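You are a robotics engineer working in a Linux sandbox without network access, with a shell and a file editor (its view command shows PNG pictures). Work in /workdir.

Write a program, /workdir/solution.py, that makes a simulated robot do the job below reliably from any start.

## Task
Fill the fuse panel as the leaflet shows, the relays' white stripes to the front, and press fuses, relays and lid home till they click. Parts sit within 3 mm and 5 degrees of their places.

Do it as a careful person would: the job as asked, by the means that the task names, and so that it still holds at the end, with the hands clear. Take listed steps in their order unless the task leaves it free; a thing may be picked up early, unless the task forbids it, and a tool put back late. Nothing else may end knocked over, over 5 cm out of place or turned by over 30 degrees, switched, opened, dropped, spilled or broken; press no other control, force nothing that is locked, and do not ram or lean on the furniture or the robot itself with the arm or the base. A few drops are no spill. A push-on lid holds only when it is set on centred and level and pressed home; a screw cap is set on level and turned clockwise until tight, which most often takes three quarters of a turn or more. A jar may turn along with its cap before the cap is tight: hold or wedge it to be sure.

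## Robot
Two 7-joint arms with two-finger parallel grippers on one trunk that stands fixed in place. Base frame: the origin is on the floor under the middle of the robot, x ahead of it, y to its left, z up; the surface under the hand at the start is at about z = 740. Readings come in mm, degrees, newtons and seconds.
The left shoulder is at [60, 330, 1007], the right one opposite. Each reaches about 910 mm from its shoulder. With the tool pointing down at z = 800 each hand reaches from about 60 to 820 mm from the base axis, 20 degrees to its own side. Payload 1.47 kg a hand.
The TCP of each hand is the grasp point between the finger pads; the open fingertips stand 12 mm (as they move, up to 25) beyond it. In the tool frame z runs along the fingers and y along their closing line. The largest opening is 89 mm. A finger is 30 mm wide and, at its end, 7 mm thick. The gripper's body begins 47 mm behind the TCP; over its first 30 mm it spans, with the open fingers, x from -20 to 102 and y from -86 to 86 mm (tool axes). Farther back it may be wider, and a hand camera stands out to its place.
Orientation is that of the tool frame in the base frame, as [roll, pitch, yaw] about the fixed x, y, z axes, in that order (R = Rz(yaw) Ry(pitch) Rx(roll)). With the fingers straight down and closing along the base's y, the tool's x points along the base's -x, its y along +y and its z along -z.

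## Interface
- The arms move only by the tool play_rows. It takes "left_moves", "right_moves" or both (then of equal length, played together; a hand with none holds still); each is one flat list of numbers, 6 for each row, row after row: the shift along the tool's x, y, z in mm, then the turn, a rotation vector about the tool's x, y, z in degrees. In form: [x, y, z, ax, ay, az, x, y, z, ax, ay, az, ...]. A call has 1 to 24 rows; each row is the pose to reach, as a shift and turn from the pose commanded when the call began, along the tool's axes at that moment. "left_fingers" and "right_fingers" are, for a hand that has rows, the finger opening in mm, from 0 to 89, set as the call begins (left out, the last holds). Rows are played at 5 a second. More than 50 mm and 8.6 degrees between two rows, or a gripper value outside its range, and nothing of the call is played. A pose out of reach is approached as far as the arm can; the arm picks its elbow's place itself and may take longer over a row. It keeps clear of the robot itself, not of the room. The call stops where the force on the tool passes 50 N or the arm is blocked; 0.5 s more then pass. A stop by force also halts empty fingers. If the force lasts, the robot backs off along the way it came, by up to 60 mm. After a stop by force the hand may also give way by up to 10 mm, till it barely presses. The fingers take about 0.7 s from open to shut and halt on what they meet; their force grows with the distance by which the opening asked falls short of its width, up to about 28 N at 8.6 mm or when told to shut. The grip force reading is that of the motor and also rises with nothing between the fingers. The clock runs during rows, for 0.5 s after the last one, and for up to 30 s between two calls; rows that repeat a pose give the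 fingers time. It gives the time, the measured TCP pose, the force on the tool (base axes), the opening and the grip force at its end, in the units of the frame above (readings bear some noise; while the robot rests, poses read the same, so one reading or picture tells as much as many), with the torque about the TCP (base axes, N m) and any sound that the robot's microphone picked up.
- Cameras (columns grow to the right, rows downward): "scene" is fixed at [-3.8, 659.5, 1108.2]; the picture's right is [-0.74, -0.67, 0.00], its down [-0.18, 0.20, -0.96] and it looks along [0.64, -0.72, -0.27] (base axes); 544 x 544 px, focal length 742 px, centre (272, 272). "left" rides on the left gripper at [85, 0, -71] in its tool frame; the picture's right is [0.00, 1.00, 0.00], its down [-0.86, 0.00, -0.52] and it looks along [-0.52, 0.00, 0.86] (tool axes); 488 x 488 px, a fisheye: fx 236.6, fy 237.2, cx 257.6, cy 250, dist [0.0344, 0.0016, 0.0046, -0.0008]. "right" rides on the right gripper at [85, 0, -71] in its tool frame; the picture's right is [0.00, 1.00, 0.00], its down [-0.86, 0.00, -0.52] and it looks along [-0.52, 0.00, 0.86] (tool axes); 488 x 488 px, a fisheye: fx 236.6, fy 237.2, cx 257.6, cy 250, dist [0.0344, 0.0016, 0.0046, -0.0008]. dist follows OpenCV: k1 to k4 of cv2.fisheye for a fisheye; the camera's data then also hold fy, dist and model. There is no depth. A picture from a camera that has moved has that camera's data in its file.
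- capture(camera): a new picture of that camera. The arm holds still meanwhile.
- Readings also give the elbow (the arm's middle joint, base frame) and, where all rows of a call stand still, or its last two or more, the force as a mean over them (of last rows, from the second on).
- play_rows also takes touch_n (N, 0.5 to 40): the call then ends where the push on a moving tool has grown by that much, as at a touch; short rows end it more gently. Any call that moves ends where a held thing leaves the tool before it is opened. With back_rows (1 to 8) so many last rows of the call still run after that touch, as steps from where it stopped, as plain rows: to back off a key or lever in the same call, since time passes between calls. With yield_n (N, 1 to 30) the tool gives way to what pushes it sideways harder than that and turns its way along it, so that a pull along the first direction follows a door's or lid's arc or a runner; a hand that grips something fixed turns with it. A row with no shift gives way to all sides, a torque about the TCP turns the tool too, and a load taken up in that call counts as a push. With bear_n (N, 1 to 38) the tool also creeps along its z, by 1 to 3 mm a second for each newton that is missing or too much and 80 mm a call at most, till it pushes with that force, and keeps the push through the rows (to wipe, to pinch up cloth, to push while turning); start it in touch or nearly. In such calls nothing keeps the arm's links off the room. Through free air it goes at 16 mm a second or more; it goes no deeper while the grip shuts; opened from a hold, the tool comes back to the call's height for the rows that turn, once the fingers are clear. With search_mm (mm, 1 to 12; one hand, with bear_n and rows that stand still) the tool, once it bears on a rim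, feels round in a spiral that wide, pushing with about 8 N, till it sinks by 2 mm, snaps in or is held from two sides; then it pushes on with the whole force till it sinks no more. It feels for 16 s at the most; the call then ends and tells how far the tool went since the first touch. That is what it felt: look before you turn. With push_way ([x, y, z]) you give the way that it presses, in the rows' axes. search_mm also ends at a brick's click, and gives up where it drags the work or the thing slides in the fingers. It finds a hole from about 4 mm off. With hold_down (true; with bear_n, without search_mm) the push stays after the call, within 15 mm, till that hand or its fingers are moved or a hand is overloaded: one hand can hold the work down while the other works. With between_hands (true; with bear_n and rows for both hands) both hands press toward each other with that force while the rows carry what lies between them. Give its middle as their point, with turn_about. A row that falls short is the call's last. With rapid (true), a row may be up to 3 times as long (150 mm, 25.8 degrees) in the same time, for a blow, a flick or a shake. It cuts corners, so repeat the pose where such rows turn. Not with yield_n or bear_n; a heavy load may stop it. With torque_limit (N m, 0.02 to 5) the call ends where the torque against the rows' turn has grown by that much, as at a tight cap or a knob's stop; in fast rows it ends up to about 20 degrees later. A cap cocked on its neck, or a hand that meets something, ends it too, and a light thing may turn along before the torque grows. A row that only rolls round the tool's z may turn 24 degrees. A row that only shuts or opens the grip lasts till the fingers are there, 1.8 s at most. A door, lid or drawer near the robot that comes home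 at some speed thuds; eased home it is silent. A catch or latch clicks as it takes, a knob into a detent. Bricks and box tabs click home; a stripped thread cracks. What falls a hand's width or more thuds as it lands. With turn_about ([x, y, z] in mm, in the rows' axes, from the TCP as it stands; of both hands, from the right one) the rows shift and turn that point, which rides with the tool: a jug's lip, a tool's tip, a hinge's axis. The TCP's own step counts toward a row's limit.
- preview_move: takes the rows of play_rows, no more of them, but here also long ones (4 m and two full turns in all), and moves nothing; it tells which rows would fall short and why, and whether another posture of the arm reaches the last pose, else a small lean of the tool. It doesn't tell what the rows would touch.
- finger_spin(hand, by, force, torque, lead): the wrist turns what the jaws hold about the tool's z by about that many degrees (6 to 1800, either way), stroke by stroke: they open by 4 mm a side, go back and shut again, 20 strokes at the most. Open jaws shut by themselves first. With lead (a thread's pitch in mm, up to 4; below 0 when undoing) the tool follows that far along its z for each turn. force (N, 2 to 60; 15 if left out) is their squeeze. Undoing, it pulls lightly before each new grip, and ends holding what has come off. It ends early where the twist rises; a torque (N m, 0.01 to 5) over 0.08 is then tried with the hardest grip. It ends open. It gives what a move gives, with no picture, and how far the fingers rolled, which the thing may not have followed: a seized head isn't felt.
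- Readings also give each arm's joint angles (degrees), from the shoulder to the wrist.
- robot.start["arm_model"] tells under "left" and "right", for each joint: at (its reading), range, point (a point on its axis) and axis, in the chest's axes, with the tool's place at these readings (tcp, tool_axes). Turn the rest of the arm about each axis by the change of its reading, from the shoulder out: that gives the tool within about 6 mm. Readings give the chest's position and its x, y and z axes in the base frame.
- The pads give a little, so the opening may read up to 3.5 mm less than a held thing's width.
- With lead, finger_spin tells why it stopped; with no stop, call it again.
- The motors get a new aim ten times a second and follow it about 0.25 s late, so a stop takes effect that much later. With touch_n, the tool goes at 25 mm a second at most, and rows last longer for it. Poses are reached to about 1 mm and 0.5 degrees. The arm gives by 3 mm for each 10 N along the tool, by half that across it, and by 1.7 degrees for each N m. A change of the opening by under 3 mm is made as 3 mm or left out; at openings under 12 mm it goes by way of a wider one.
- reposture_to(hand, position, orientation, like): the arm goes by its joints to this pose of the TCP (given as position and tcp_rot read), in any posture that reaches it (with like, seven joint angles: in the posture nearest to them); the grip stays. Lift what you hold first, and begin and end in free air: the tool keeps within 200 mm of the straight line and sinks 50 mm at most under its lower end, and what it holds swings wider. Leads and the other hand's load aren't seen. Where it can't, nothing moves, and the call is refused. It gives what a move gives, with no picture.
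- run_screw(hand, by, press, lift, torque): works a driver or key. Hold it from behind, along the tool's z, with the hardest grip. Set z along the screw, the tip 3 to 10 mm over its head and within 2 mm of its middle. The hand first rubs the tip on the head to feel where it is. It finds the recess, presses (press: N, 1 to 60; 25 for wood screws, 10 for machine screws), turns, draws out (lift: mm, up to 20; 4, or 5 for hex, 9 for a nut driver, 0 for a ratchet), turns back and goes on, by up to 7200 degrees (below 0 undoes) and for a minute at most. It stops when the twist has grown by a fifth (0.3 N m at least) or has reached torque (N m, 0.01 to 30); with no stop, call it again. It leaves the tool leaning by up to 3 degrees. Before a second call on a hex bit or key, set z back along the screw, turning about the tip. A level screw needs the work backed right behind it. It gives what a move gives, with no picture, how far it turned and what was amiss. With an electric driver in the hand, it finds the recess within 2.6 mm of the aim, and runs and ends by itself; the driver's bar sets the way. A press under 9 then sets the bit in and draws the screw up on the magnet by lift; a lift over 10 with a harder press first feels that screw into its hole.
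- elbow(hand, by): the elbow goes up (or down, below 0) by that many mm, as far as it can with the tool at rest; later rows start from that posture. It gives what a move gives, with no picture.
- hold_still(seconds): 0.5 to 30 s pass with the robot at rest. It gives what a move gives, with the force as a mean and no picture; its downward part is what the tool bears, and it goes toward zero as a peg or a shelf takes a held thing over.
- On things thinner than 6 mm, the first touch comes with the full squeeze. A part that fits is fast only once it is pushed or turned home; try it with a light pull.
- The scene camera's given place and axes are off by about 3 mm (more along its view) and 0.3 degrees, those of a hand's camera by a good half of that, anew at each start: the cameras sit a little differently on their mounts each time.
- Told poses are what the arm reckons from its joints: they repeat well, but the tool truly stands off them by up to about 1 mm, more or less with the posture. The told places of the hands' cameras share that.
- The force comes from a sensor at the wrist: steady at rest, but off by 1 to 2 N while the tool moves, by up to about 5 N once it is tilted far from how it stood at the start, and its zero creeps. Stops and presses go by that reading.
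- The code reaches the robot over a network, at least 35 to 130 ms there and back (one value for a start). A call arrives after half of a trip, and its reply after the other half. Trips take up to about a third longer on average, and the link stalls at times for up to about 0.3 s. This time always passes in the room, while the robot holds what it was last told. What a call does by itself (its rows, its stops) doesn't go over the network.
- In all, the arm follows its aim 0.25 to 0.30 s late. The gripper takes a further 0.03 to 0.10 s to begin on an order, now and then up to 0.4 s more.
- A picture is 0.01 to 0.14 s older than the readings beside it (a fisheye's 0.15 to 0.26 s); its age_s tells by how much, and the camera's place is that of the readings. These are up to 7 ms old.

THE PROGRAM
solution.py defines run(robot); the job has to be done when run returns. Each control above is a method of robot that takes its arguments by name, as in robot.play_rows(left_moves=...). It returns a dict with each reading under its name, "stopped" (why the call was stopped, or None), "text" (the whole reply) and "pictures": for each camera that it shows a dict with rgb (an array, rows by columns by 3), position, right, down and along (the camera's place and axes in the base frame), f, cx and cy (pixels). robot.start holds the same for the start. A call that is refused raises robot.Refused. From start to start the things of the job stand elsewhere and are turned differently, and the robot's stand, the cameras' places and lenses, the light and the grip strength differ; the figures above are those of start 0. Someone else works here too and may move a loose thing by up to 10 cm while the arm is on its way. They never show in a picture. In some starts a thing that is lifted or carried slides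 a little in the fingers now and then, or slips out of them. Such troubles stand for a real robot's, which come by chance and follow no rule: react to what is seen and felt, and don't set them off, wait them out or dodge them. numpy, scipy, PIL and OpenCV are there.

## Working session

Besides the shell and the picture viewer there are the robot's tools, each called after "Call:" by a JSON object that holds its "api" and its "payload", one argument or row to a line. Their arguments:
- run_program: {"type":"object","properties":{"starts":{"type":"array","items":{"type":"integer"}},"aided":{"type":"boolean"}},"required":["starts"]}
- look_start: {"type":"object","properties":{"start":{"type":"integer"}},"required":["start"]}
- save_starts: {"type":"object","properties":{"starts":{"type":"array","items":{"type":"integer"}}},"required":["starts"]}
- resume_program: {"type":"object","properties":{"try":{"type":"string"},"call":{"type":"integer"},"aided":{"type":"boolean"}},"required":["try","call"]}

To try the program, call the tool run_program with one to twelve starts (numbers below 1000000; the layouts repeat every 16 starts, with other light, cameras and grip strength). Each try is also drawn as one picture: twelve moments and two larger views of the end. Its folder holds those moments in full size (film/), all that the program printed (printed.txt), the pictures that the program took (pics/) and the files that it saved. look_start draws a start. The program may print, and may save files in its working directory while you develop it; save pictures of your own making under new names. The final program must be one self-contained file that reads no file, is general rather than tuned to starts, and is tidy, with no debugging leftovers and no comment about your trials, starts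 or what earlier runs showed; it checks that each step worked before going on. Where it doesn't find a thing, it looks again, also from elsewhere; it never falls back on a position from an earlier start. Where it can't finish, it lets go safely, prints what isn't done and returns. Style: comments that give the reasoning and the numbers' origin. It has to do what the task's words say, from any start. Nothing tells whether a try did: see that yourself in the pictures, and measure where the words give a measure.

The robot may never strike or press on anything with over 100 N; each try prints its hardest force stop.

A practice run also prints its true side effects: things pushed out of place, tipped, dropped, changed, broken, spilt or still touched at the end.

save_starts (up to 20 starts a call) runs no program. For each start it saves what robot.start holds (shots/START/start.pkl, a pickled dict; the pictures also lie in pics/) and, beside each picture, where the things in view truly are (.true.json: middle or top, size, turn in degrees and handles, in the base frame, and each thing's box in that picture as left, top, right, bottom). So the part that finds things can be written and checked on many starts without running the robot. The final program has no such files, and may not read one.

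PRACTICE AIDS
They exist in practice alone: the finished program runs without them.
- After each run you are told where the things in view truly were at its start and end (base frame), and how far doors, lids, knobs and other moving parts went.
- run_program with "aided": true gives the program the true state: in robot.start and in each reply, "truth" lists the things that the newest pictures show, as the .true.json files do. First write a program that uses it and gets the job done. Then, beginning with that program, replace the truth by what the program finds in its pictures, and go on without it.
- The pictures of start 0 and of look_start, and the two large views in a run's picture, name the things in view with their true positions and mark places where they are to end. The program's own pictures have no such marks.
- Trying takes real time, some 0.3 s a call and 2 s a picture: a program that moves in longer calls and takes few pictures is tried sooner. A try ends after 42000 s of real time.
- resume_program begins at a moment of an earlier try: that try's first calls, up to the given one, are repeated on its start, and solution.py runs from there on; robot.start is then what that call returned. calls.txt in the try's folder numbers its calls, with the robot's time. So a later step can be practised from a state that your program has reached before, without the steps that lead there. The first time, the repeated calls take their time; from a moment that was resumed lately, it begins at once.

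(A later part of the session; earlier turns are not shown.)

```bash
cd /workdir; cut -c1-230 runs/029_start0/printed.txt | head -48; echo; cut -c1-230 runs/029_start9/printed.txt | head -75
```

```text
[0 0s] survey 0
[23 36s] calib left -0.15 1.47 3.02 0.02 -0.21 -0.03 639.1 -31.3 776.0 -90.00
[35 52s] calib right 1.12 0.12 -0.66 0.09 -0.20 0.04 639.8 -30.9 776.0 -90.18
[35 52s] ===== relay grey -66 30.3
[46 64s] examine #14 576 -400 [0.43, 0.43, 0.19, 0.18] None
[54 71s] examine #17 468 -306 [0.51, 0.61, 0.37, 0.24] at 468.0 -312.9 758.4 yaw -97 tilt 0 | err 0.0 -0.9 -0.6 yaw -98.0 tilt 0
[60 82s] picked #18 right lean 10 head -7 [0.48] w 28.1 at 468.3 -312.6 758.5 yaw -98 tilt 0 | err 0.3 -0.6 -0.5 yaw -98.0 tilt 0 q -2 -0 5 151 -5 19 14
[63 86s] measure #19 [0.55] tip moved 0.3 -0.0 0.8 turn 0.1 2.4 -0.1 at 490.3 35.6 836.1 yaw -90 tilt 3 | err -0.7 -0.4 -1.9 yaw -90.0 tilt 1
[66 90s]   panel #20 ('0.0 0.0 0.1', np.float64(-0.1))
[87 107s] press True True xy 0.2 -0.1 | 7.1/0 6.5/3 5.9/4 5.6/6 5.3/8 4.9/8 4.5/10 3.5/12 3.2/14 3.0/17 2.7/19 2.4/21 1.9/22 -1.8/21 -1.8/5 -1.8/2 side 4.2
[89 110s] ===== relay black 0 30.3
[100 122s] examine #23 576 -400 [0.49, 0.41, 0.19, 0.19] at 575.6 -398.9 753.7 yaw 25 tilt 90 | err -0.4 -0.9 -0.3 yaw 116.0 tilt 90
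[110 138s] picked #26 right lean 5 head -65 [0.64] w 28.1 at 575.3 -399.0 753.7 yaw 26 tilt 90 | err -0.7 -1.0 -0.3 yaw 116.0 tilt 90 q -14 22 8 118 -12 38 67
black relay: it slipped out of the fingers
[126 161s] examine #29 547 -443 [0.52, 0.48, 0.2, 0.15] at 546.1 -444.9 754.1 yaw 170 tilt 90 | err 0.1 -0.9 0.1 yaw -100.0 tilt 90
[136 178s] picked #32 right lean -30 head 80 [0.81] w 28.1 at 546.2 -445.0 753.8 yaw 169 tilt 90 | err 0.2 -1.0 -0.2 yaw -100.0 tilt 90 q -25 27 27 115 -51 59 -46
[143 193s] put down 605 -435 lean 60 head -11 q -81 26 67 137 -164 29 143
[156 208s] examine #35 605 -437 [0.54, 0.59, 0.29, 0.16] at 606.3 -437.3 758.8 yaw 169 tilt 0 | err 0.3 -1.3 -0.2 yaw 169.0 tilt 0
[162 220s] picked #36 right lean 10 head -101 [0.73] w 28.1 at 605.8 -437.1 758.6 yaw 169 tilt 0 | err -0.2 -1.1 -0.4 yaw 169.0 tilt 0 q 8 29 -18 107 -2 46 94
[165 226s] measure #37 [0.49] tip moved -1.4 0.2 0.1 turn 0.0 1.3 0.0 at 488.1 -30.2 835.7 yaw -90 tilt 1 | err 0.1 -0.2 -0.3 yaw -90.0 tilt 2
[168 229s]   panel #38 ('0.2 -0.3 -0.1', np.float64(-0.02))
[190 247s] press True True xy 0.6 0.0 | 9.9/1 9.7/4 7.8/3 7.7/5 7.3/6 6.6/8 6.5/9 6.0/11 4.9/13 4.6/16 4.4/18 3.9/20 3.5/22 3.3/25 3.1/26 2.9/29 -2.0/26 -1.8/7 -1.8/1 side 4.6
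[192 250s] ===== relay green 66 30.3
[201 258s] examine #41 444 -158 [0.92, 0.92, 0.41, 0.19] at 446.4 -158.4 758.4 yaw -121 tilt 0 | err 0.4 -1.4 -0.6 yaw -120.0 tilt 0
[207 270s] picked #42 right lean 10 head -32 [0.89] w 28.1 at 446.0 -157.8 758.6 yaw -120 tilt 0 | err 0.0 -0.8 -0.4 yaw -120.0 tilt 0 q 13 5 13 143 -19 29 74
green relay: it slipped out of the fingers
[219 282s] examine #45 442 -122 [0.69, 0.89, 0.23, 0.2] at 442.3 -124.1 758.5 yaw -104 tilt 0 | err 0.3 -0.1 -0.5 yaw -104.0 tilt 0
[225 293s] picked #46 right lean 10 head -14 [0.63] w 28.1 at 441.5 -124.7 758.7 yaw -104 tilt 0 | err -0.5 -0.7 -0.3 yaw -104.0 tilt 0 q 20 5 10 142 -17 27 59
[228 296s] measure #47 [0.74] tip moved -7.2 0.1 2.2 turn -0.3 -15.2 0.1 at 438.3 -96.5 830.4 yaw -91 tilt 15 | err -1.7 -0.5 -4.6 yaw -90.0 tilt 1
[231 300s]   panel #48 ('0.4 -0.1 0.2', np.float64(0.06))
[259 322s] press False True xy -0.1 -0.1 | 7.6/-0 7.1/2 7.1/4 7.1/7 7.1/8 7.1/9 7.1/13 7.1/16 7.1/20 7.0/20 7.0/24 7.0/25 6.9/29 6.8/30 6.5/33 6.2/35 4.9/36 2.5/36 0.2/34 -3.0/32 -5.2/35 -4.5/9 -6.1/2 15.5/0 side 6.1
[262 326s] measure #49 [0.72] tip moved -3.6 0.2 -0.8 turn 0.2 -7.4 -0.0 at 488.5 -95.8 831.3 yaw -90 tilt 7 | err -2.5 0.2 -15.7 yaw -90.0 tilt 3
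[265 329s]   panel #50 ('0.4 0.0 0.9', np.float64(0.15))
[280 341s] press False False xy -0.7 -0.3 | -5.0/0 16.3/0 side 0.5
[295 353s] press False False xy -0.6 -0.1 | -4.8/-0 16.3/-0 side 0.4
[309 365s] press False False xy -0.4 0.1 | -4.1/0 17.4/0 side 0.3
[323 376s] press False False xy -0.8 0.5 | -4.1/-0 16.8/-0 side 0.9
[338 388s] press False False xy 0.2 0.0 | -4.9/-0 16.3/-0 side 0.3
[352 400s] press False False xy -0.3 -0.1 | -3.1/0 16.6/-0 side 0.4
[367 412s] press False False xy -0.2 -0.1 | -5.5/0 17.2/0 side 0.4
[382 424s] press False False xy -0.8 0.4 | -5.6/0 16.3/0 side 0.3
[397 436s] press False False xy 0.1 -0.1 | -5.1/-0 16.5/0 side 0.4
[411 448s] press False False xy -0.5 -0.4 | -3.7/0 16.9/0 side 0.5
[426 460s] press False False xy -0.1 0.0 | -5.3/0 17.0/0 side 0.4
[429 463s] measure #51 [0.66] tip moved 0.3 0.2 -0.3 turn 0.2 -0.7 -0.0 at 489.7 -97.0 833.2 yaw -90 tilt 1 | err -0.3 -1.0 -15.8 yaw -90.0 tilt 5
[432 467s]   panel #52 ('0.1 0.4 0.3', np.float64(0.17))
[446 478s] press False False xy 0.2 -0.5 | -4.0/0 16.3/-0 side 0.4
[461 490s] press False False xy 0.1 -0.2 | -4.9/-0 17.0/-0 side 0.3

[0 0s] survey 0
[23 36s] calib left 0.28 -0.64 -0.01 -0.18 -0.19 -0.04 690.2 -129.3 776.0 -90.05
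[34 52s] calib right -0.81 0.00 2.82 -0.03 -0.10 0.01 690.3 -130.6 776.0 -89.92
[34 52s] ===== relay grey -66 30.3
[45 63s] examine #14 521 -350 [0.5, 0.49, 0.19, 0.15] at 523.5 -347.0 754.8 yaw -63 tilt 90 | err 0.5 -1.0 0.8 yaw 27.0 tilt 90
[59 84s] picked #18 right lean 5 head 27 [0.49, 0.34] w 28.0 at 525.2 -346.8 754.4 yaw -63 tilt 90 | err 2.2 -0.8 0.4 yaw 27.0 tilt 90 q -20 12 17 134 -2 30 -30
[66 97s] put down 535 -400 lean 5 head 52 q -25 9 16 126 3 43 -64
[77 109s] examine #21 537 -400 [0.52, 0.5, 0.21, 0.17] at 537.5 -396.7 755.0 yaw -38 tilt 90 | err 0.5 -0.7 1.0 yaw 52.0 tilt 90
[87 128s] picked #24 right lean -30 head -128 [0.74] w 28.0 at 537.7 -395.2 755.1 yaw -39 tilt 90 | err 0.7 0.8 1.1 yaw 52.0 tilt 90 q -31 15 14 133 52 33 65
[94 143s] put down 605 -400 lean 60 head -37 q 77 57 -72 146 4 -21 66
[106 157s] examine #27 605 -403 [0.47, 0.62, 0.34, 0.21] at 605.1 -402.1 758.9 yaw 143 tilt 0 | err 0.1 -1.1 -0.1 yaw 143.0 tilt 0
[112 170s] picked #28 right lean 10 head -126 [0.65] w 28.0 at 605.0 -400.3 758.8 yaw 143 tilt 0 | err -0.0 0.7 -0.2 yaw 143.0 tilt 0 q 14 32 -21 102 3 53 120
[115 176s] measure #29 [0.63] tip moved 2.1 0.0 1.7 turn 0.2 7.1 -0.2 at 541.0 -64.3 832.9 yaw -90 tilt 7 | err 0.0 -0.3 -2.1 yaw -90.0 tilt 1
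[118 180s]   panel #30 ('-0.3 -0.3 0.1', np.float64(-0.1))
[144 202s] press True True xy 0.1 0.4 | 10.2/1 10.2/3 10.2/4 7.2/2 6.7/4 6.7/6 6.5/9 5.8/11 5.8/13 4.8/14 4.8/17 4.8/19 4.7/22 4.4/23 4.3/25 4.1/29 3.9/31 3.7/32 2.6/34 1.6/35 -3.0/32 -3.0/9 -3.0/2 side 4.3
[147 207s] ===== relay black 0 30.3
[158 219s] examine #33 609 -475 [0.6, 0.52, 0.17, 0.17] at 608.3 -476.8 753.9 yaw 148 tilt 90 | err 0.3 -0.8 -0.1 yaw -123.0 tilt 90
black relay: it is no longer where it was seen
[183 253s] examine #40 556 -397 [0.04, 0.58, 0.51, 0.2, 0.17] at 553.7 -390.3 748.3 yaw 152 tilt 0 | err 2.7 4.7 -5.7 yaw -118.0 tilt 90
[189 267s] picked #41 right lean 10 head -118 [0.64] w 28.4 at 554.2 -388.8 748.3 yaw 153 tilt 0 | err 3.2 6.2 -5.7 yaw -118.0 tilt 90 q 19 24 -24 118 0 45 114
black relay: it slipped out of the fingers
[202 282s] examine #44 540 -292 [0.72, 0.7, 0.18, 0.12] at 539.9 -292.4 760.4 yaw -61 tilt 180
[212 299s] picked #47 right lean -30 head -61 [0.57] w 28.0 at 539.2 -291.1 759.8 yaw -60 tilt 180 q 12 31 -21 106 37 70 31
[219 314s] put down 570 -225 lean 60 head -18 q 62 10 -40 141 -116 35 151
[232 331s] examine #50 570 -225 [0.57, 0.57, 0.19, 0.17] at 565.7 -223.5 754.2 yaw 73 tilt 90 | err 0.7 -0.5 0.2 yaw 71.0 tilt 90
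[243 349s] picked #53 right lean 5 head -18 [0.52] w 28.4 at 565.1 -223.2 754.3 yaw 72 tilt 90 | err 0.1 -0.2 0.3 yaw 71.0 tilt 90 q 14 21 -2 121 -3 34 33
[250 363s] put down 570 -295 lean 5 head -56 q 15 14 -9 119 -3 45 64
[261 375s] examine #56 567 -293 [0.61, 0.6, 0.19, 0.17] at 566.4 -290.5 753.5 yaw 34 tilt 90 | err 0.4 -0.5 -0.5 yaw 35.0 tilt 90
[275 397s] picked #60 right lean -30 head -56 [0.62, 0.65] w 28.0 at 564.9 -288.7 754.0 yaw 35 tilt 90 | err -1.1 1.3 -0.0 yaw 35.0 tilt 90 q 4 36 -12 96 31 73 33
[282 413s] put down 570 -365 lean 60 head 26 q -9 6 -6 143 117 41 -148
[295 428s] examine #63 570 -364 [0.66, 0.69, 0.28, 0.17] at 570.4 -364.1 758.2 yaw 116 tilt 0 | err 0.4 -0.1 -0.8 yaw 116.0 tilt 0
[305 444s] picked #66 right lean 5 head -64 [0.76] w 28.0 at 569.3 -363.6 758.0 yaw 117 tilt 0 | err -0.7 0.4 -1.0 yaw 116.0 tilt 0 q -2 19 -0 121 -7 38 68
black relay: it slipped out of the fingers
[321 463s] examine #69 572 -295 [0.52, 0.64, 0.37, 0.2] at 572.0 -295.3 758.9 yaw -176 tilt 0 | err 0.0 -0.3 -0.1 yaw -176.0 tilt 0
[327 476s] picked #70 right lean 10 head -86 [0.71] w 28.0 at 570.8 -294.2 758.6 yaw -175 tilt 0 | err -1.2 0.8 -0.4 yaw -176.0 tilt 0 q 11 21 -4 117 -12 43 102
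[330 480s] measure #71 [0.63] tip moved 1.3 0.1 1.6 turn 0.1 3.9 -0.0 at 541.1 -130.8 834.1 yaw -90 tilt 4 | err 0.1 -0.8 -1.9 yaw -90.0 tilt 1
[333 484s]   panel #72 ('-0.5 -0.2 -0.0', np.float64(-0.03))
[355 503s] press True True xy 0.3 0.1 | 8.7/1 7.4/2 6.6/5 6.4/6 6.1/8 5.9/8 5.5/10 4.5/12 4.4/14 4.0/17 3.6/18 3.3/21 3.1/24 2.8/26 2.3/29 -2.1/25 -1.9/6 -1.8/1 side 4.4
[357 507s] ===== relay green 66 30.3
[368 518s] examine #75 638 -350 [0.8, 0.77, 0.27, 0.18] at 637.5 -342.6 754.7 yaw -5 tilt 90 | err 0.5 -0.6 0.7 yaw 85.0 tilt 90
[379 537s] picked #78 right lean 5 head -95 [0.95] w 28.0 at 637.0 -342.4 754.5 yaw -3 tilt 90 | err -0.0 -0.4 0.5 yaw 85.0 tilt 90 q -7 32 8 101 -12 48 103
[386 554s] put down 605 -400 lean 5 head 83 q -47 29 43 106 -18 54 -79
[397 566s] examine #81 605 -401 [0.84, 0.73, 0.25, 0.17] at 603.5 -405.8 754.4 yaw 172 tilt 90 | err -0.5 -0.8 0.4 yaw -97.0 tilt 90
[407 583s] picked #84 right lean -30 head 82 [0.85] w 28.0 at 604.5 -406.4 754.3 yaw 173 tilt 90 | err 0.5 -1.4 0.3 yaw -97.0 tilt 90 q -24 38 34 101 -54 68 -45
[414 599s] put down 605 -470 lean 60 head -14 q -82 26 64 135 -165 28 144
[427 615s] examine #87 604 -468 [0.82, 0.84, 0.55, 0.19] at 605.1 -470.4 758.4 yaw 165 tilt 0 | err 0.1 -0.4 -0.6 yaw 166.0 tilt 0
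[434 629s] picked #88 right lean 10 head -105 [0.78] w 28.0 at 604.2 -469.2 758.3 yaw 166 tilt 0 | err -0.8 0.8 -0.7 yaw 166.0 tilt 0 q -7 29 -5 105 -10 47 101
[437 634s] measure #89 [0.72] tip moved -6.4 -0.0 2.0 turn -0.1 -15.8 -0.0 at 538.7 -196.6 831.4 yaw -90 tilt 16 | err -1.3 -0.6 -4.6 yaw -90.0 tilt 0
[440 637s]   panel #90 ('0.8 -0.7 2.3', np.float64(0.21))
[464 658s]    ! right stopped in row 1 (right hand): the arm was blocked; the commanded pose is now the measured one q 6 35 4 106 -32 12 39
[483 674s] press False True xy 0.2 0.3 | 5.6/1 5.9/4 5.7/6 5.7/7 5.7/9 5.7/12 5.7/14 5.7/17 5.7/20 5.5/22 5.5/25 5.5/28 5.4/29 5.4/33 5.4/35 4.6/36 3.3/36 0.7/1 0.7/4 0.7/7 0.7/9 0.6/13 0.6/16 0.6/18 0.6/20 0.5/22 0.6/24 0.6/28 0.
[486 678s] measure #91 [0.69] tip moved -1.2 -0.0 -5.1 turn -0.0 -11.1 0.0 at 540.2 -197.2 837.1 yaw -90 tilt 11 | err 0.2 -0.2 -9.9 yaw -90.0 tilt 3
[489 682s]   panel #92 ('0.2 -0.2 1.2', np.float64(0.01))
[516 705s]    ! right stopped in row 1 (right hand): the arm was blocked (hand on something outside); the commanded pose is now the measured one q 30 39 -26 110 -51 -10 68
[533 720s] press False True xy 0.3 -0.4 | 0.1/0 0.1/3 0.1/6 0.1/6 0.0/8 0.0/11 0.0/13 0.0/17 -0.1/19 -0.2/22 -0.3/24 -0.5/28 -0.7/30 -0.7/32 -0.9/35 -0.9/38 -1.0/42 -0.9/3 -0.9/5 -1.0/9 -1.0/12 -1.0/15 -1.1/17 -1.1/20 -1.1/23 -1.2
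[536 723s] measure #93 [0.72] tip moved 0.7 -0.2 -0.2 turn -0.1 10.2 -0.0 at 537.3 -196.1 839.4 yaw -90 tilt 10 | err -0.7 -0.1 -10.6 yaw -90.0 tilt 6
[539 727s]   panel #94 ('-0.1 -0.3 0.7', np.float64(0.0))
[565 750s]    ! right stopped in row 1 (right hand): the arm was blocked (hand on something outside); the commanded pose is now the measured one q 16 36 -5 107 -18 7 30
[580 762s]    ! right stopped in row 1 (right hand): the arm was blocked (hand on something outside); the commanded pose is now the measured one q 20 36 -10 109 -19 3 32
[588 770s] press False True xy -0.0 0.0 | 0.9/0 0.9/3 0.9/5 0.8/7 0.8/9 0.7/11 0.6/14 0.5/16 0.5/19 0.4/22 0.2/23 0.1/27 -0.0/28 -0.0/32 -0.2/33 -0.1/36 -0.9/37 -0.9/4 -1.0/5 -1.0/8 -1.0/11 -1.1/14 -1.1/16 -1.1/20 -1.1/21 -1.1/24 
green relay: it does not click into its place
Stopped: the table is not where it should be set down. Not fitted: green relay, green maxi, blue maxi, red blade, orange blade, yellow blade, blue blade, blue blade, white blade, red blade, yellow blade, black lid
[596 787s] end real 755 pictures 94
```

```bash
cd /workdir && ls && wc -l src/*.py && cat src/10_geometry.py src/20_picture.py
```

```text
dev
mk.sh
pics
runs
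shots
solution.py
src
start0
tools
view
   84 src/10_geometry.py
   86 src/20_picture.py
  115 src/30_panel.py
   57 src/40_colour.py
  143 src/42_shape.py
  178 src/44_find.py
   38 src/48_grips.py
  195 src/50_hand.py
  459 src/60_job.py
 1355 total
from collections import namedtuple

import cv2
import numpy as np
from scipy.optimize import least_squares
from scipy.spatial.transform import Rotation

UP = np.array([0.0, 0.0, 1.0])
TABLE_Z = 740.0
CLEAR_Z = 810.0      # the lid's handle and a seated relay, the tallest things, end at 804


class Trouble(Exception):
    """A step did not work out; the message tells what was seen or felt."""


class NotFound(Trouble):
    """A trouble that another attempt would not mend."""


# ------------------------------------------------------------------ geometry

def turn(vector):
    """Rotation matrix of a rotation vector in degrees."""
    return Rotation.from_rotvec(np.asarray(vector, float), degrees=True).as_matrix()


def turn_vector(matrix):
    return Rotation.from_matrix(matrix).as_rotvec(degrees=True)


def spin(degrees):
    return turn(UP * degrees)


def heading(vector):
    return np.degrees(np.arctan2(vector[1], vector[0]))


def level(degrees):
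    """Level unit vector with this heading."""
    return spin(degrees)[:, 0]


def wrap(degrees, period=360.0):
    return (degrees + period / 2) % period - period / 2


def unit(vector):
    return vector / np.maximum(np.linalg.norm(vector, axis=-1, keepdims=True), 1e-9)


class Pose:
    """A frame: place p and axes R (as columns). A * B is B, given in A, in A's parent."""

    def __init__(self, p, R=np.eye(3)):
        self.p, self.R = np.array(p, float), np.array(R, float)

    def __mul__(self, other):
        return Pose(self.at(other.p), self.R @ other.R)

    def at(self, points):
        return np.asarray(points, float) @ self.R.T + self.p

    def inverse(self):
        return Pose(-self.R.T @ self.p, self.R.T)

    def moved(self, shift, rotation=(0, 0, 0)):
        """Shifted, and turned about its own origin, both along the parent's axes."""
        return Pose(self.p + shift, turn(rotation) @ self.R)

    @property
    def yaw(self):
        return heading(self.R[:, 0])


def tool_axes(towards, lean):
    """Fingers down, leaning to point towards a heading; the camera is on that side."""
    return spin(towards) @ turn([0, -lean, 0]) @ np.diag([1.0, -1.0, -1.0])



def lean_of(axes):
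    return np.degrees(np.arctan2(axes[2, 0], -axes[2, 2]))

# ------------------------------------------------------------------ pictures

def finger_length(opening):
    """How far the fingertips stand beyond the TCP: they swing on links 55 mm long."""
    return np.sqrt(55 ** 2 - (opening / 2 - 8.9) ** 2) - 30


class Picture:
    """A hand camera's picture. Its pose has the axes right, down and along."""

    def __init__(self, data, tool, opening, mount):
        self.rgb = data["rgb"].astype(np.float32)
        self.focal = np.array([data["f"], data["fy"]])
        self.centre = np.array([data["cx"], data["cy"]])
        self.dist = data["dist"]
        self.tool = tool
        axes = np.column_stack([data["right"], data["down"], data["along"]])
        self.told = Pose(data["position"], Rotation.from_matrix(axes).as_matrix())
        self.remount(mount)
        self.colours = self.bare = None          # see relate_to_table

        # Clear is 1 inside the lens's circle, but 0 on the fingers and below their knuckles.
        self.clear = np.zeros(self.rgb.shape[:2], np.float32)
        cv2.circle(self.clear, tuple(map(int, self.centre)), int(1.02 * self.focal[0]), 1, -1)
        self.clear[int(self.centre[1] + .52 * self.focal[1]):] = 0
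        for side in (-1, 1):
            for thick, short in ((9, -1), (17, 16), (30, 40)):
                self.hide(tool.at([(x, side * (opening / 2 + y), z)
                                   for x in (-16, 16) for y in (-.6, thick)
                                   for z in (finger_length(opening) - short, -40)]))

    def hide(self, corners):
        """Mark what lies behind a convex thing as telling nothing."""
        pixels = self.project(corners).round().astype(np.int32)
        cv2.fillConvexPoly(self.clear, cv2.convexHull(pixels), 0)

    def remount(self, mount):
        """Correct the told pose by the mount's error (shift and turn in tool axes)."""
        self.pose = self.told.moved(self.tool.R @ mount[:3], self.tool.R @ mount[3:])

    def _stretch(self, angle):
        k, square = self.dist, angle * angle
        return 1 + square * (k[0] + square * (k[1] + square * (k[2] + square * k[3])))

    def project(self, points):
        local = (np.asarray(points, float) - self.pose.p) @ self.pose.R
        radius = np.maximum(np.hypot(local[..., 0], local[..., 1]), 1e-9)
        angle = np.minimum(np.arctan2(radius, local[..., 2]), 1.5)
        scale = angle * self._stretch(angle) / radius
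        return self.centre + self.focal * local[..., :2] * scale[..., None]

    def rays(self, pixels):
        flat = (np.asarray(pixels, float) - self.centre) / self.focal
        angle = bent = np.maximum(np.linalg.norm(flat, axis=-1, keepdims=True), 1e-9)
        for _ in range(6):
            angle = bent / self._stretch(angle)
        local = np.concatenate([flat * np.sin(angle) / bent, np.cos(angle)], -1)
        return local @ self.pose.R.T

    def at_height(self, pixels, z):
        rays = self.rays(pixels)
        return self.pose.p + rays * (z - self.pose.p[2]) / np.minimum(rays[..., 2:], -1e-3)

    def sample(self, pixels, image=None):
        """Values of the picture (or of an image like it) at fractional pixels."""
        image, how = (self.rgb, cv2.INTER_CUBIC) if image is None else (image, cv2.INTER_LINEAR)
        flat = pixels.reshape(-1, 2).astype(np.float32)
        count = len(flat)
        table = np.vstack([flat, np.zeros((256 - count % 256, 2), np.float32)]).reshape(-1, 256, 2)
        values = cv2.remap(image, table, None, how)
        values = values.reshape((-1,) + image.shape[2:])[:count]
        return values.reshape(pixels.shape[:-1] + image.shape[2:])

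    def plan(self, frame, width, depth, pitch, image=None):
        """The xy plane of a frame as seen from above: x to the right, y up."""
        return self.sample(self.project(frame.at(grid(width, depth, pitch))), image)


def grid(width, depth, pitch):
    """Points of a centred plan, row by row from its back to its front."""
    columns, rows = int(width / pitch), int(depth / pitch)
    x, y = np.meshgrid((np.arange(columns) - (columns - 1) / 2) * pitch,
                       ((rows - 1) / 2 - np.arange(rows)) * pitch)
    return np.dstack([x, y, np.zeros_like(x)])
```

```bash
cd /workdir && cat src/30_panel.py src/40_colour.py src/42_shape.py
```

```text
# ------------------------------------------------------------------ the panel
# Panel and parts have x to the right, y to the back and z up. The panel's origin is
# the middle of its top. All sizes were measured in rectified close-up pictures.

PANEL_Z = 776.0
LEAFLET_BEHIND = 140.0     # from this far behind the panel's middle, the leaflet leans back

# The leaflet's steps 2 to 5, in its order: kind, colour, and the socket's x and y.
LEAFLET = (
    [("relay", colour, x, 30.3) for colour, x in (("grey", -66), ("black", 0), ("green", 66))]
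    + [("maxi", "green", 75, -11.5), ("maxi", "blue", 75, -38.5)]
    + [("blade", colour, x, y)
       for y, colours in ((-11.5, ("red", "orange", "yellow", "blue")),
                          (-38.5, ("blue", "white", "red", "yellow")))
       for x, colour in zip((-83, -49, -15, 19), colours)])

# The frame printed round a socket: half width, half depth, and the line's thickness.
# It is white round a relay and has the fuse's colour round a fuse.
FRAMES = {"blade": (11.45, 3.9, 2.2), "maxi": (16.65, 5.9, 2.4), "relay": (16.3, 16.2, 1.3)}
INKS = {"red": (200, 50, 45), "orange": (230, 140, 50), "yellow": (235, 205, 50),
        "blue": (55, 100, 190), "green": (50, 160, 70), "white": (235, 235, 235)}
# Mixes of R, G and B in which a frame stands out but the white text beside it doesn't.
INK_MIXES = {"red": (1, -.7, -.3), "orange": (.8, 0, -1), "yellow": (.3, .5, -1),
             "blue": (-.8, 0, 1), "green": (-.8, 1, -.2), "white": (.3, .4, .3)}


def search_panel(picture):
    """Match a drawing of the panel's top against the table; gives a score and a pose."""
    def features(rgb):
        red, green, blue = np.moveaxis(rgb, -1, 0)
        mixed = np.dstack([red - green, .35 * (red + green) - .7 * blue, .1 * (red + green + blue)])
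        return cv2.GaussianBlur(mixed, (0, 0), 1)

    x, y, _ = np.moveaxis(grid(208, 108, .5), -1, 0)
    drawing = np.full(x.shape + (3,), 50, np.float32)
    for kind, colour, sx, sy in LEAFLET:
        width, depth, line = FRAMES[kind]
        on_frame = abs(np.maximum(abs(x - sx) - width, abs(y - sy) - depth)) < line / 2
        drawing[on_frame] = INKS["white" if kind == "relay" else colour]
        if kind != "relay":                      # the caption, as a grey bar
            drawing[(abs(x - sx) < 13) & (abs(y - sy + depth + 5) < 2.2)] = 140
    drawing = features(cv2.resize(drawing, None, fx=.25, fy=.25, interpolation=cv2.INTER_AREA))

    found = []
    for yaw in range(-130, -49, 4):              # its front faces the robot, more or less
        area = Pose([650, -60, PANEL_Z], spin(yaw))
        match = cv2.matchTemplate(features(picture.plan(area, 900, 560, 2)), drawing,
                                  cv2.TM_CCOEFF_NORMED)
        _, score, _, spot = cv2.minMaxLoc(match)
        shift = (np.array(spot) - (np.array(match.shape[::-1]) - 1) / 2) * [2, -2]
        found.append((score, area * Pose([*shift, 0])))
    return max(found, key=lambda entry: entry[0])


def frame_pieces():
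    """Short pieces of the printed frames: middles, normals, colour mixes, thicknesses."""
    pieces = []
    for kind, colour, x, y in LEAFLET:
        width, depth, line = FRAMES[kind]
        mix = INK_MIXES["white" if kind == "relay" else colour]
        for side in range(4):
            normal, along = level(90 * side), level(90 * side + 90)
            out, half = (depth, width) if side % 2 else (width, depth)
            count = max(1, int(half // 4))
            for offset in 6 * (np.arange(count) - (count - 1) / 2):
                pieces.append(([x, y, 0] + out * normal + offset * along, normal, mix, line))
    return [np.array(column) for column in zip(*pieces)]


def fit_panel(picture, pose):
    """The panel's pose as this picture has it, from a guess good to 4 mm; or None.

    The middle of a printed line is not shifted by blur, so the fit is good to about
    a tenth of a pixel. Hidden pieces show no line and drop out.
    """
    middles, normals, mixes, lines = frame_pieces()
    along, index = np.cross(UP, normals), np.arange(len(middles))
    taps = np.linspace(-2.4, 2.4, 25) / (lines[:, None] / 2)
    ridge = (1 - taps ** 2) * np.exp(-taps ** 2 / 2)
    ridge = unit(ridge - ridge.mean(1, keepdims=True))
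    for reach in (5, 2, 1.2):
        across = np.arange(-reach - 2.4, reach + 2.41, .2)
        points = (middles[:, None, None] + across[:, None, None] * normals[:, None, None]
                  + np.linspace(-2, 2, 5)[:, None] * along[:, None, None])
        profiles = np.einsum("ntsc,nc->nt", picture.sample(picture.project(pose.at(points))), mixes)
        windows = np.lib.stride_tricks.sliding_window_view(profiles / 5, 25, 1)
        response = np.einsum("ntk,nk->nt", windows, ridge)
        best, fraction, peaked = peaks(response)
        strength = response[index, best]
        good = peaked & (strength > 25) & (strength > .7 * 5 * windows[index, best].std(1))
        if good.sum() < 25:
            return None
        seen = (middles + (across[12 + best] + .2 * fraction)[:, None] * normals)[good]
        pixels = picture.project(pose.at(seen))
        way = unit(picture.project(pose.at(seen + along[good])) - pixels)[:, ::-1] * [-1, 1]

        def misfit(change):
            tried = pose.moved(change[:3], change[3:])
            off = ((picture.project(tried.at(middles[good])) - pixels) * way).sum(1)
            return np.append(off, 10 * tried.R[:2, 2])      # the panel lies about level

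        fit = least_squares(misfit, np.zeros(6), loss="cauchy", f_scale=.15 * reach)
        pose = pose.moved(fit.x[:3], fit.x[3:])
    return pose if (abs(fit.fun) < .3).sum() >= 22 else None


def peaks(curves):
    """For each row: its highest index, the fraction beyond it, and whether it is a peak."""
    index = np.arange(len(curves))
    best = np.clip(curves.argmax(1), 1, curves.shape[1] - 2)
    before, top, after = (curves[index, best + step] for step in (-1, 0, 1))
    fraction = np.clip((before - after) / np.minimum(2 * (before + after) - 4 * top, -1e-6), -1, 1)
    return best, fraction, (top >= before) & (top >= after)



# ------------------------------------------------------------------ colours
# Colours are taken as log(R/G), log(B/G) and log(G), less those of the table in the same
# picture. That takes out the light, the camera's cast and its exposure.

NEUTRAL = np.array([-.07, .14])            # where white, grey and black plastic lie
# Hue about the neutral point and its tolerance (degrees); least saturation. The table has
# a saturation of 0.16 and the holders' wood 0.36, both at the hue of orange.
HUES = {"red": (0, 30, .25), "blue": (122, 42, .17), "green": (-147, 38, .2),
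        "yellow": (-90, 13, .45), "orange": (-63, 13, .57)}


def ramp(value, zero, one):
    return np.clip((value - zero) / (one - zero), 0, 1)


def log_colours(rgb):
    red, green, blue = np.moveaxis(np.log(np.maximum(rgb, 0) + 6), -1, 0)
    return np.stack([red - green, blue - green, green], -1)


def relate_to_table(picture, known):
    """Give a picture its colours and its bare table; returns the table's own colour.

    That is the median of what lies in the table's place and is like the known colour, if any.
    """
    colours = log_colours(cv2.GaussianBlur(picture.rgb, (0, 0), .6))
    pixels = picture.project(Pose([580, 0, TABLE_Z], spin(-90)).at(grid(1200, 440, 8)))
    seen = picture.sample(pixels, colours)[picture.sample(pixels, picture.clear) > .99]
    if known is not None:
        seen = seen[(abs(seen - known) < [.06, .08, .6]).all(1)]
    table = np.median(seen, 0) if len(seen) > 50 else known
    picture.colours = (colours - table).astype(np.float32)
    bare = (abs(picture.colours - [0, -.01, 0]) < [.07, .08, .6]).all(-1)
    picture.bare = cv2.medianBlur(bare.astype(np.float32), 3) * picture.clear
    return table


def likeness(picture, colour):
    """For each pixel, from 0 to 1, how like a part of this colour it is; NaN on the gripper."""
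    tint = picture.colours[..., :2] - NEUTRAL
    light = picture.colours[..., 2]
    saturation = np.linalg.norm(tint, axis=-1)
    if colour in HUES:
        hue, tolerance, least = HUES[colour]
        off = abs(wrap(np.degrees(np.arctan2(tint[..., 1], tint[..., 0])) - hue))
        like = (ramp(saturation, least - .08, least + .08)
                * ramp(off, 1.25 * tolerance, .75 * tolerance))
    else:
        # The table's coolness is -0.21, its shadows' less; a grey side's -0.15, a top's 0.
        coolness, plain = tint[..., 1] - tint[..., 0], ramp(saturation, .32, .22)
        if colour == "white":
            like = plain * ramp(coolness, -.18, -.1) * ramp(light, -.4, -.1)
        else:
            like = plain * np.maximum(ramp(coolness, -.2, -.12), ramp(light, -.7, -1))
    return np.where(picture.clear > .5, like, np.nan).astype(np.float32)


# ------------------------------------------------------------------ shapes

class Shape:
    """A part's body as a tapering block, with its origin in the middle of its underside.

    foot and top are (width, depth); pins is the length of what sticks out below.
    marks are further straight edges, each as its two ends.
    """

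    def __init__(self, foot, top, height, pins, marks=()):
        self.width, self.depth = top
        self.height, self.pins = height, pins
        self.middle = UP * height / 2
        corners = np.array([[x * width / 2, y * depth / 2, z]
                            for (width, depth), z in ((foot, 0), (top, height))
                            for x, y in ((-1, -1), (1, -1), (1, 1), (-1, 1))])
        self.corners = corners
        # Points on each face, off its middle and its rim, where no lettering is.
        quads = corners[[[i, (i + 1) % 4, (i + 1) % 4 + 4, i + 4] for i in range(4)] + [[0, 1, 2, 3], [4, 5, 6, 7]]]
        self.patches = .6 * quads + .4 * quads.mean(1, keepdims=True)
        sides = [np.cross(corners[(i + 1) % 4] - corners[i], corners[i + 4] - corners[i])
                 for i in range(4)]
        self.normals = unit(np.array(sides + [-UP, UP]))
        self.offsets = (self.normals * corners[[0, 1, 2, 3, 0, 4]]).sum(1)
        ends, faces = [], []
        for i in range(4):
            after, before = (i + 1) % 4, (i - 1) % 4
            ends += [corners[[i, after]], corners[[i + 4, after + 4]], corners[[i, i + 4]]]
            faces += [(i, 4), (i, 5), (i, before)]
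        self.faces = np.array(faces)             # the two that meet in each of the 12 edges
        self.ends = np.array(ends + list(marks), float)

    def outline_score(self, places, axes, picture, like, reach):
        """For many poses: likeness just inside the outline less that just outside it."""
        eye = np.einsum("nij,ni->nj", axes, picture.pose.p - places)
        middles, spans = self.ends[:12].mean(1), self.ends[:12, 1] - self.ends[:12, 0]
        facing = (eye @ self.normals.T > self.offsets)[:, self.faces]
        across = np.cross(spans, unit(eye[:, None] - middles))
        length = np.linalg.norm(across, axis=-1) * (facing[..., 0] ^ facing[..., 1])
        outward = unit(across) * np.sign((across * self.normals[self.faces].sum(1)).sum(-1))[..., None]
        on_edge = middles[:, None] + np.linspace(-.39, .39, 4)[:, None] * spans[:, None]
        points = on_edge[:, :, None] + outward[:, :, None, None] * np.array([[-reach], [reach]])
        points = points.reshape(len(places), -1, 3) @ axes.swapaxes(1, 2) + places[:, None]
        values = picture.sample(picture.project(points), like).reshape(-1, 12, 4, 2)
        step = values[..., 0] - values[..., 1]
        weight = length[..., None] * np.isfinite(step)
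        # What the gripper hides counts a quarter, as no evidence.
        total = .75 * weight.sum((1, 2)) + length.sum(1)
        return (weight * np.nan_to_num(step)).sum((1, 2)) / total

    def shows(self, points, eye):
        """Whether the lines from these points to the eye miss the body."""
        rate = unit(eye - points) @ self.normals.T
        meet = (self.offsets - .15 - points @ self.normals.T) / np.where(rate == 0, 1e-9, rate)
        enters = np.where(rate < 0, meet, 0).max(-1)
        return enters > np.where(rate >= 0, meet, np.inf).min(-1)


def blade_tips(middle, width, length):
    return [[(side * middle + end * width / 2, 0, -length) for end in (-1, 1)] for side in (-1, 1)]


STRIPE = [(-11.3, -12, 26.2), (11.3, -12, 26.2), (11.3, -8, 26.2), (-11.3, -8, 26.2)]
SHAPES = {
    "relay": Shape((27.4, 27.4), (27.4, 27.4), 26.2, 11.5,
                   [(STRIPE[i - 1], STRIPE[i]) for i in range(4)]),
    "maxi": Shape((28.2, 6.2), (29.2, 8.9), 21.5, 12.6, blade_tips(8, 8.2, 12.6)),
    "blade": Shape((18.1, 3.5), (19.1, 5.1), 12.3, 6.5, blade_tips(4.65, 5.2, 6.5)),
    "lid": Shape((217, 119), (217, 119), 45, 0)}


def search(shape, pictures, colour, guess, spread, axes=np.eye(3), count=400):
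    """The pose near a guess whose outline fits the colour best, and its score (up to 1).

    spread is the guess's uncertainty: shifts along these axes (mm) and turns of the body
    about them (degrees). Each round draws poses round the best tenth of the last.
    """
    likes = [likeness(picture, colour) for picture in pictures]
    spread, middle = np.array(spread, float), guess.at(shape.middle)
    random = np.random.default_rng(0)
    best = random.normal(size=(count, 6)) * spread
    drawn = best
    for reach in np.geomspace(min(.4 * shape.depth, 10), .9, 8):
        turns = turn(drawn[:, 3:] @ axes.T) @ guess.R
        places = middle + drawn[:, :3] @ axes.T - turns @ shape.middle
        scores = np.mean([shape.outline_score(places, turns, picture, like, reach)
                          for picture, like in zip(pictures, likes)], 0)
        order = np.argsort(.01 * ((drawn / (spread + 1e-6)) ** 2).sum(1) - scores)
        best = drawn[order[:count // 12]]
        drawn = best[random.integers(len(best) // 2, size=count // 2)]
        drawn += random.normal(size=drawn.shape) * np.minimum(.6 * best.std(0) + .03 * spread, spread)
        drawn[0] = best[0]
    return Pose(places[order[0]], turns[order[0]]), scores[order[0]]


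def refine(shape, pictures, pose, prior, spread, axes=np.eye(3)):
    """Fit the shape's edges to the pictures' own, to a fraction of a pixel.

    The fit is drawn towards a prior pose that is good to spread (as in search).
    """
    spread = np.maximum(spread, 1e-3)
    spans = shape.ends[:, 1] - shape.ends[:, 0]
    # Each edge counts as two halves, so that its direction tells too.
    middles = np.concatenate([shape.ends.mean(1) + end * spans for end in (-.21, .21)])
    spans = np.concatenate([spans, spans]) * .18
    offsets = np.arange(-3.2, 3.21, .2)
    slope = np.linspace(-1, 1, 9)

    def posed(x):
        turned = turn(axes @ (x[3:] * spread[3:])) @ prior.R
        return Pose(prior.at(shape.middle) + axes @ (x[:3] * spread[:3]) - turned @ shape.middle, turned)

    x = np.append((pose.at(shape.middle) - prior.at(shape.middle)) @ axes,
                  turn_vector(pose.R @ prior.R.T) @ axes) / spread
    for _ in range(2):
        seen = []
        for picture in pictures:
            pixels = picture.project(pose.at(middles[:, None] + np.linspace(-1, 1, 5)[:, None] * spans[:, None]))
            along = pixels[:, -1] - pixels[:, 0]
            normals = unit(along)[:, ::-1] * [-1, 1]
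            profiles = picture.sample(pixels[:, None] + offsets[:, None, None] * normals[:, None, None]).mean(2)
            windows = np.lib.stride_tricks.sliding_window_view(profiles, len(slope), 1)
            contrast = np.linalg.norm(windows @ slope, axis=-1)
            best, fraction, peaked = peaks(contrast)
            found = pixels[:, 2] + (offsets[4 + best] + .2 * fraction)[:, None] * normals
            strength = contrast.max(1) / (profiles.mean((1, 2)) + 20)
            good = (peaked & shape.shows(middles, pose.inverse().at(picture.pose.p))
                    & (picture.sample(pixels[:, 2], picture.clear) > .5))
            # A long and strong edge is good to 0.3 pixels.
            weight = good * ramp(strength, .15, .8) * ramp(np.linalg.norm(along, axis=1), 0, 8) / .3
            seen.append((picture, found, normals * weight[:, None]))

        def misfit(x):
            points = posed(x).at(middles)
            edges = np.concatenate([((picture.project(points) - found) * normals).sum(1)
                                    for picture, found, normals in seen])
            return np.append(x, np.sign(edges) * 1.5 * np.sqrt(np.log1p((edges / 1.5) ** 2)))

        x = least_squares(misfit, x, max_nfev=15).x
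        pose = posed(x)
    return pose
```

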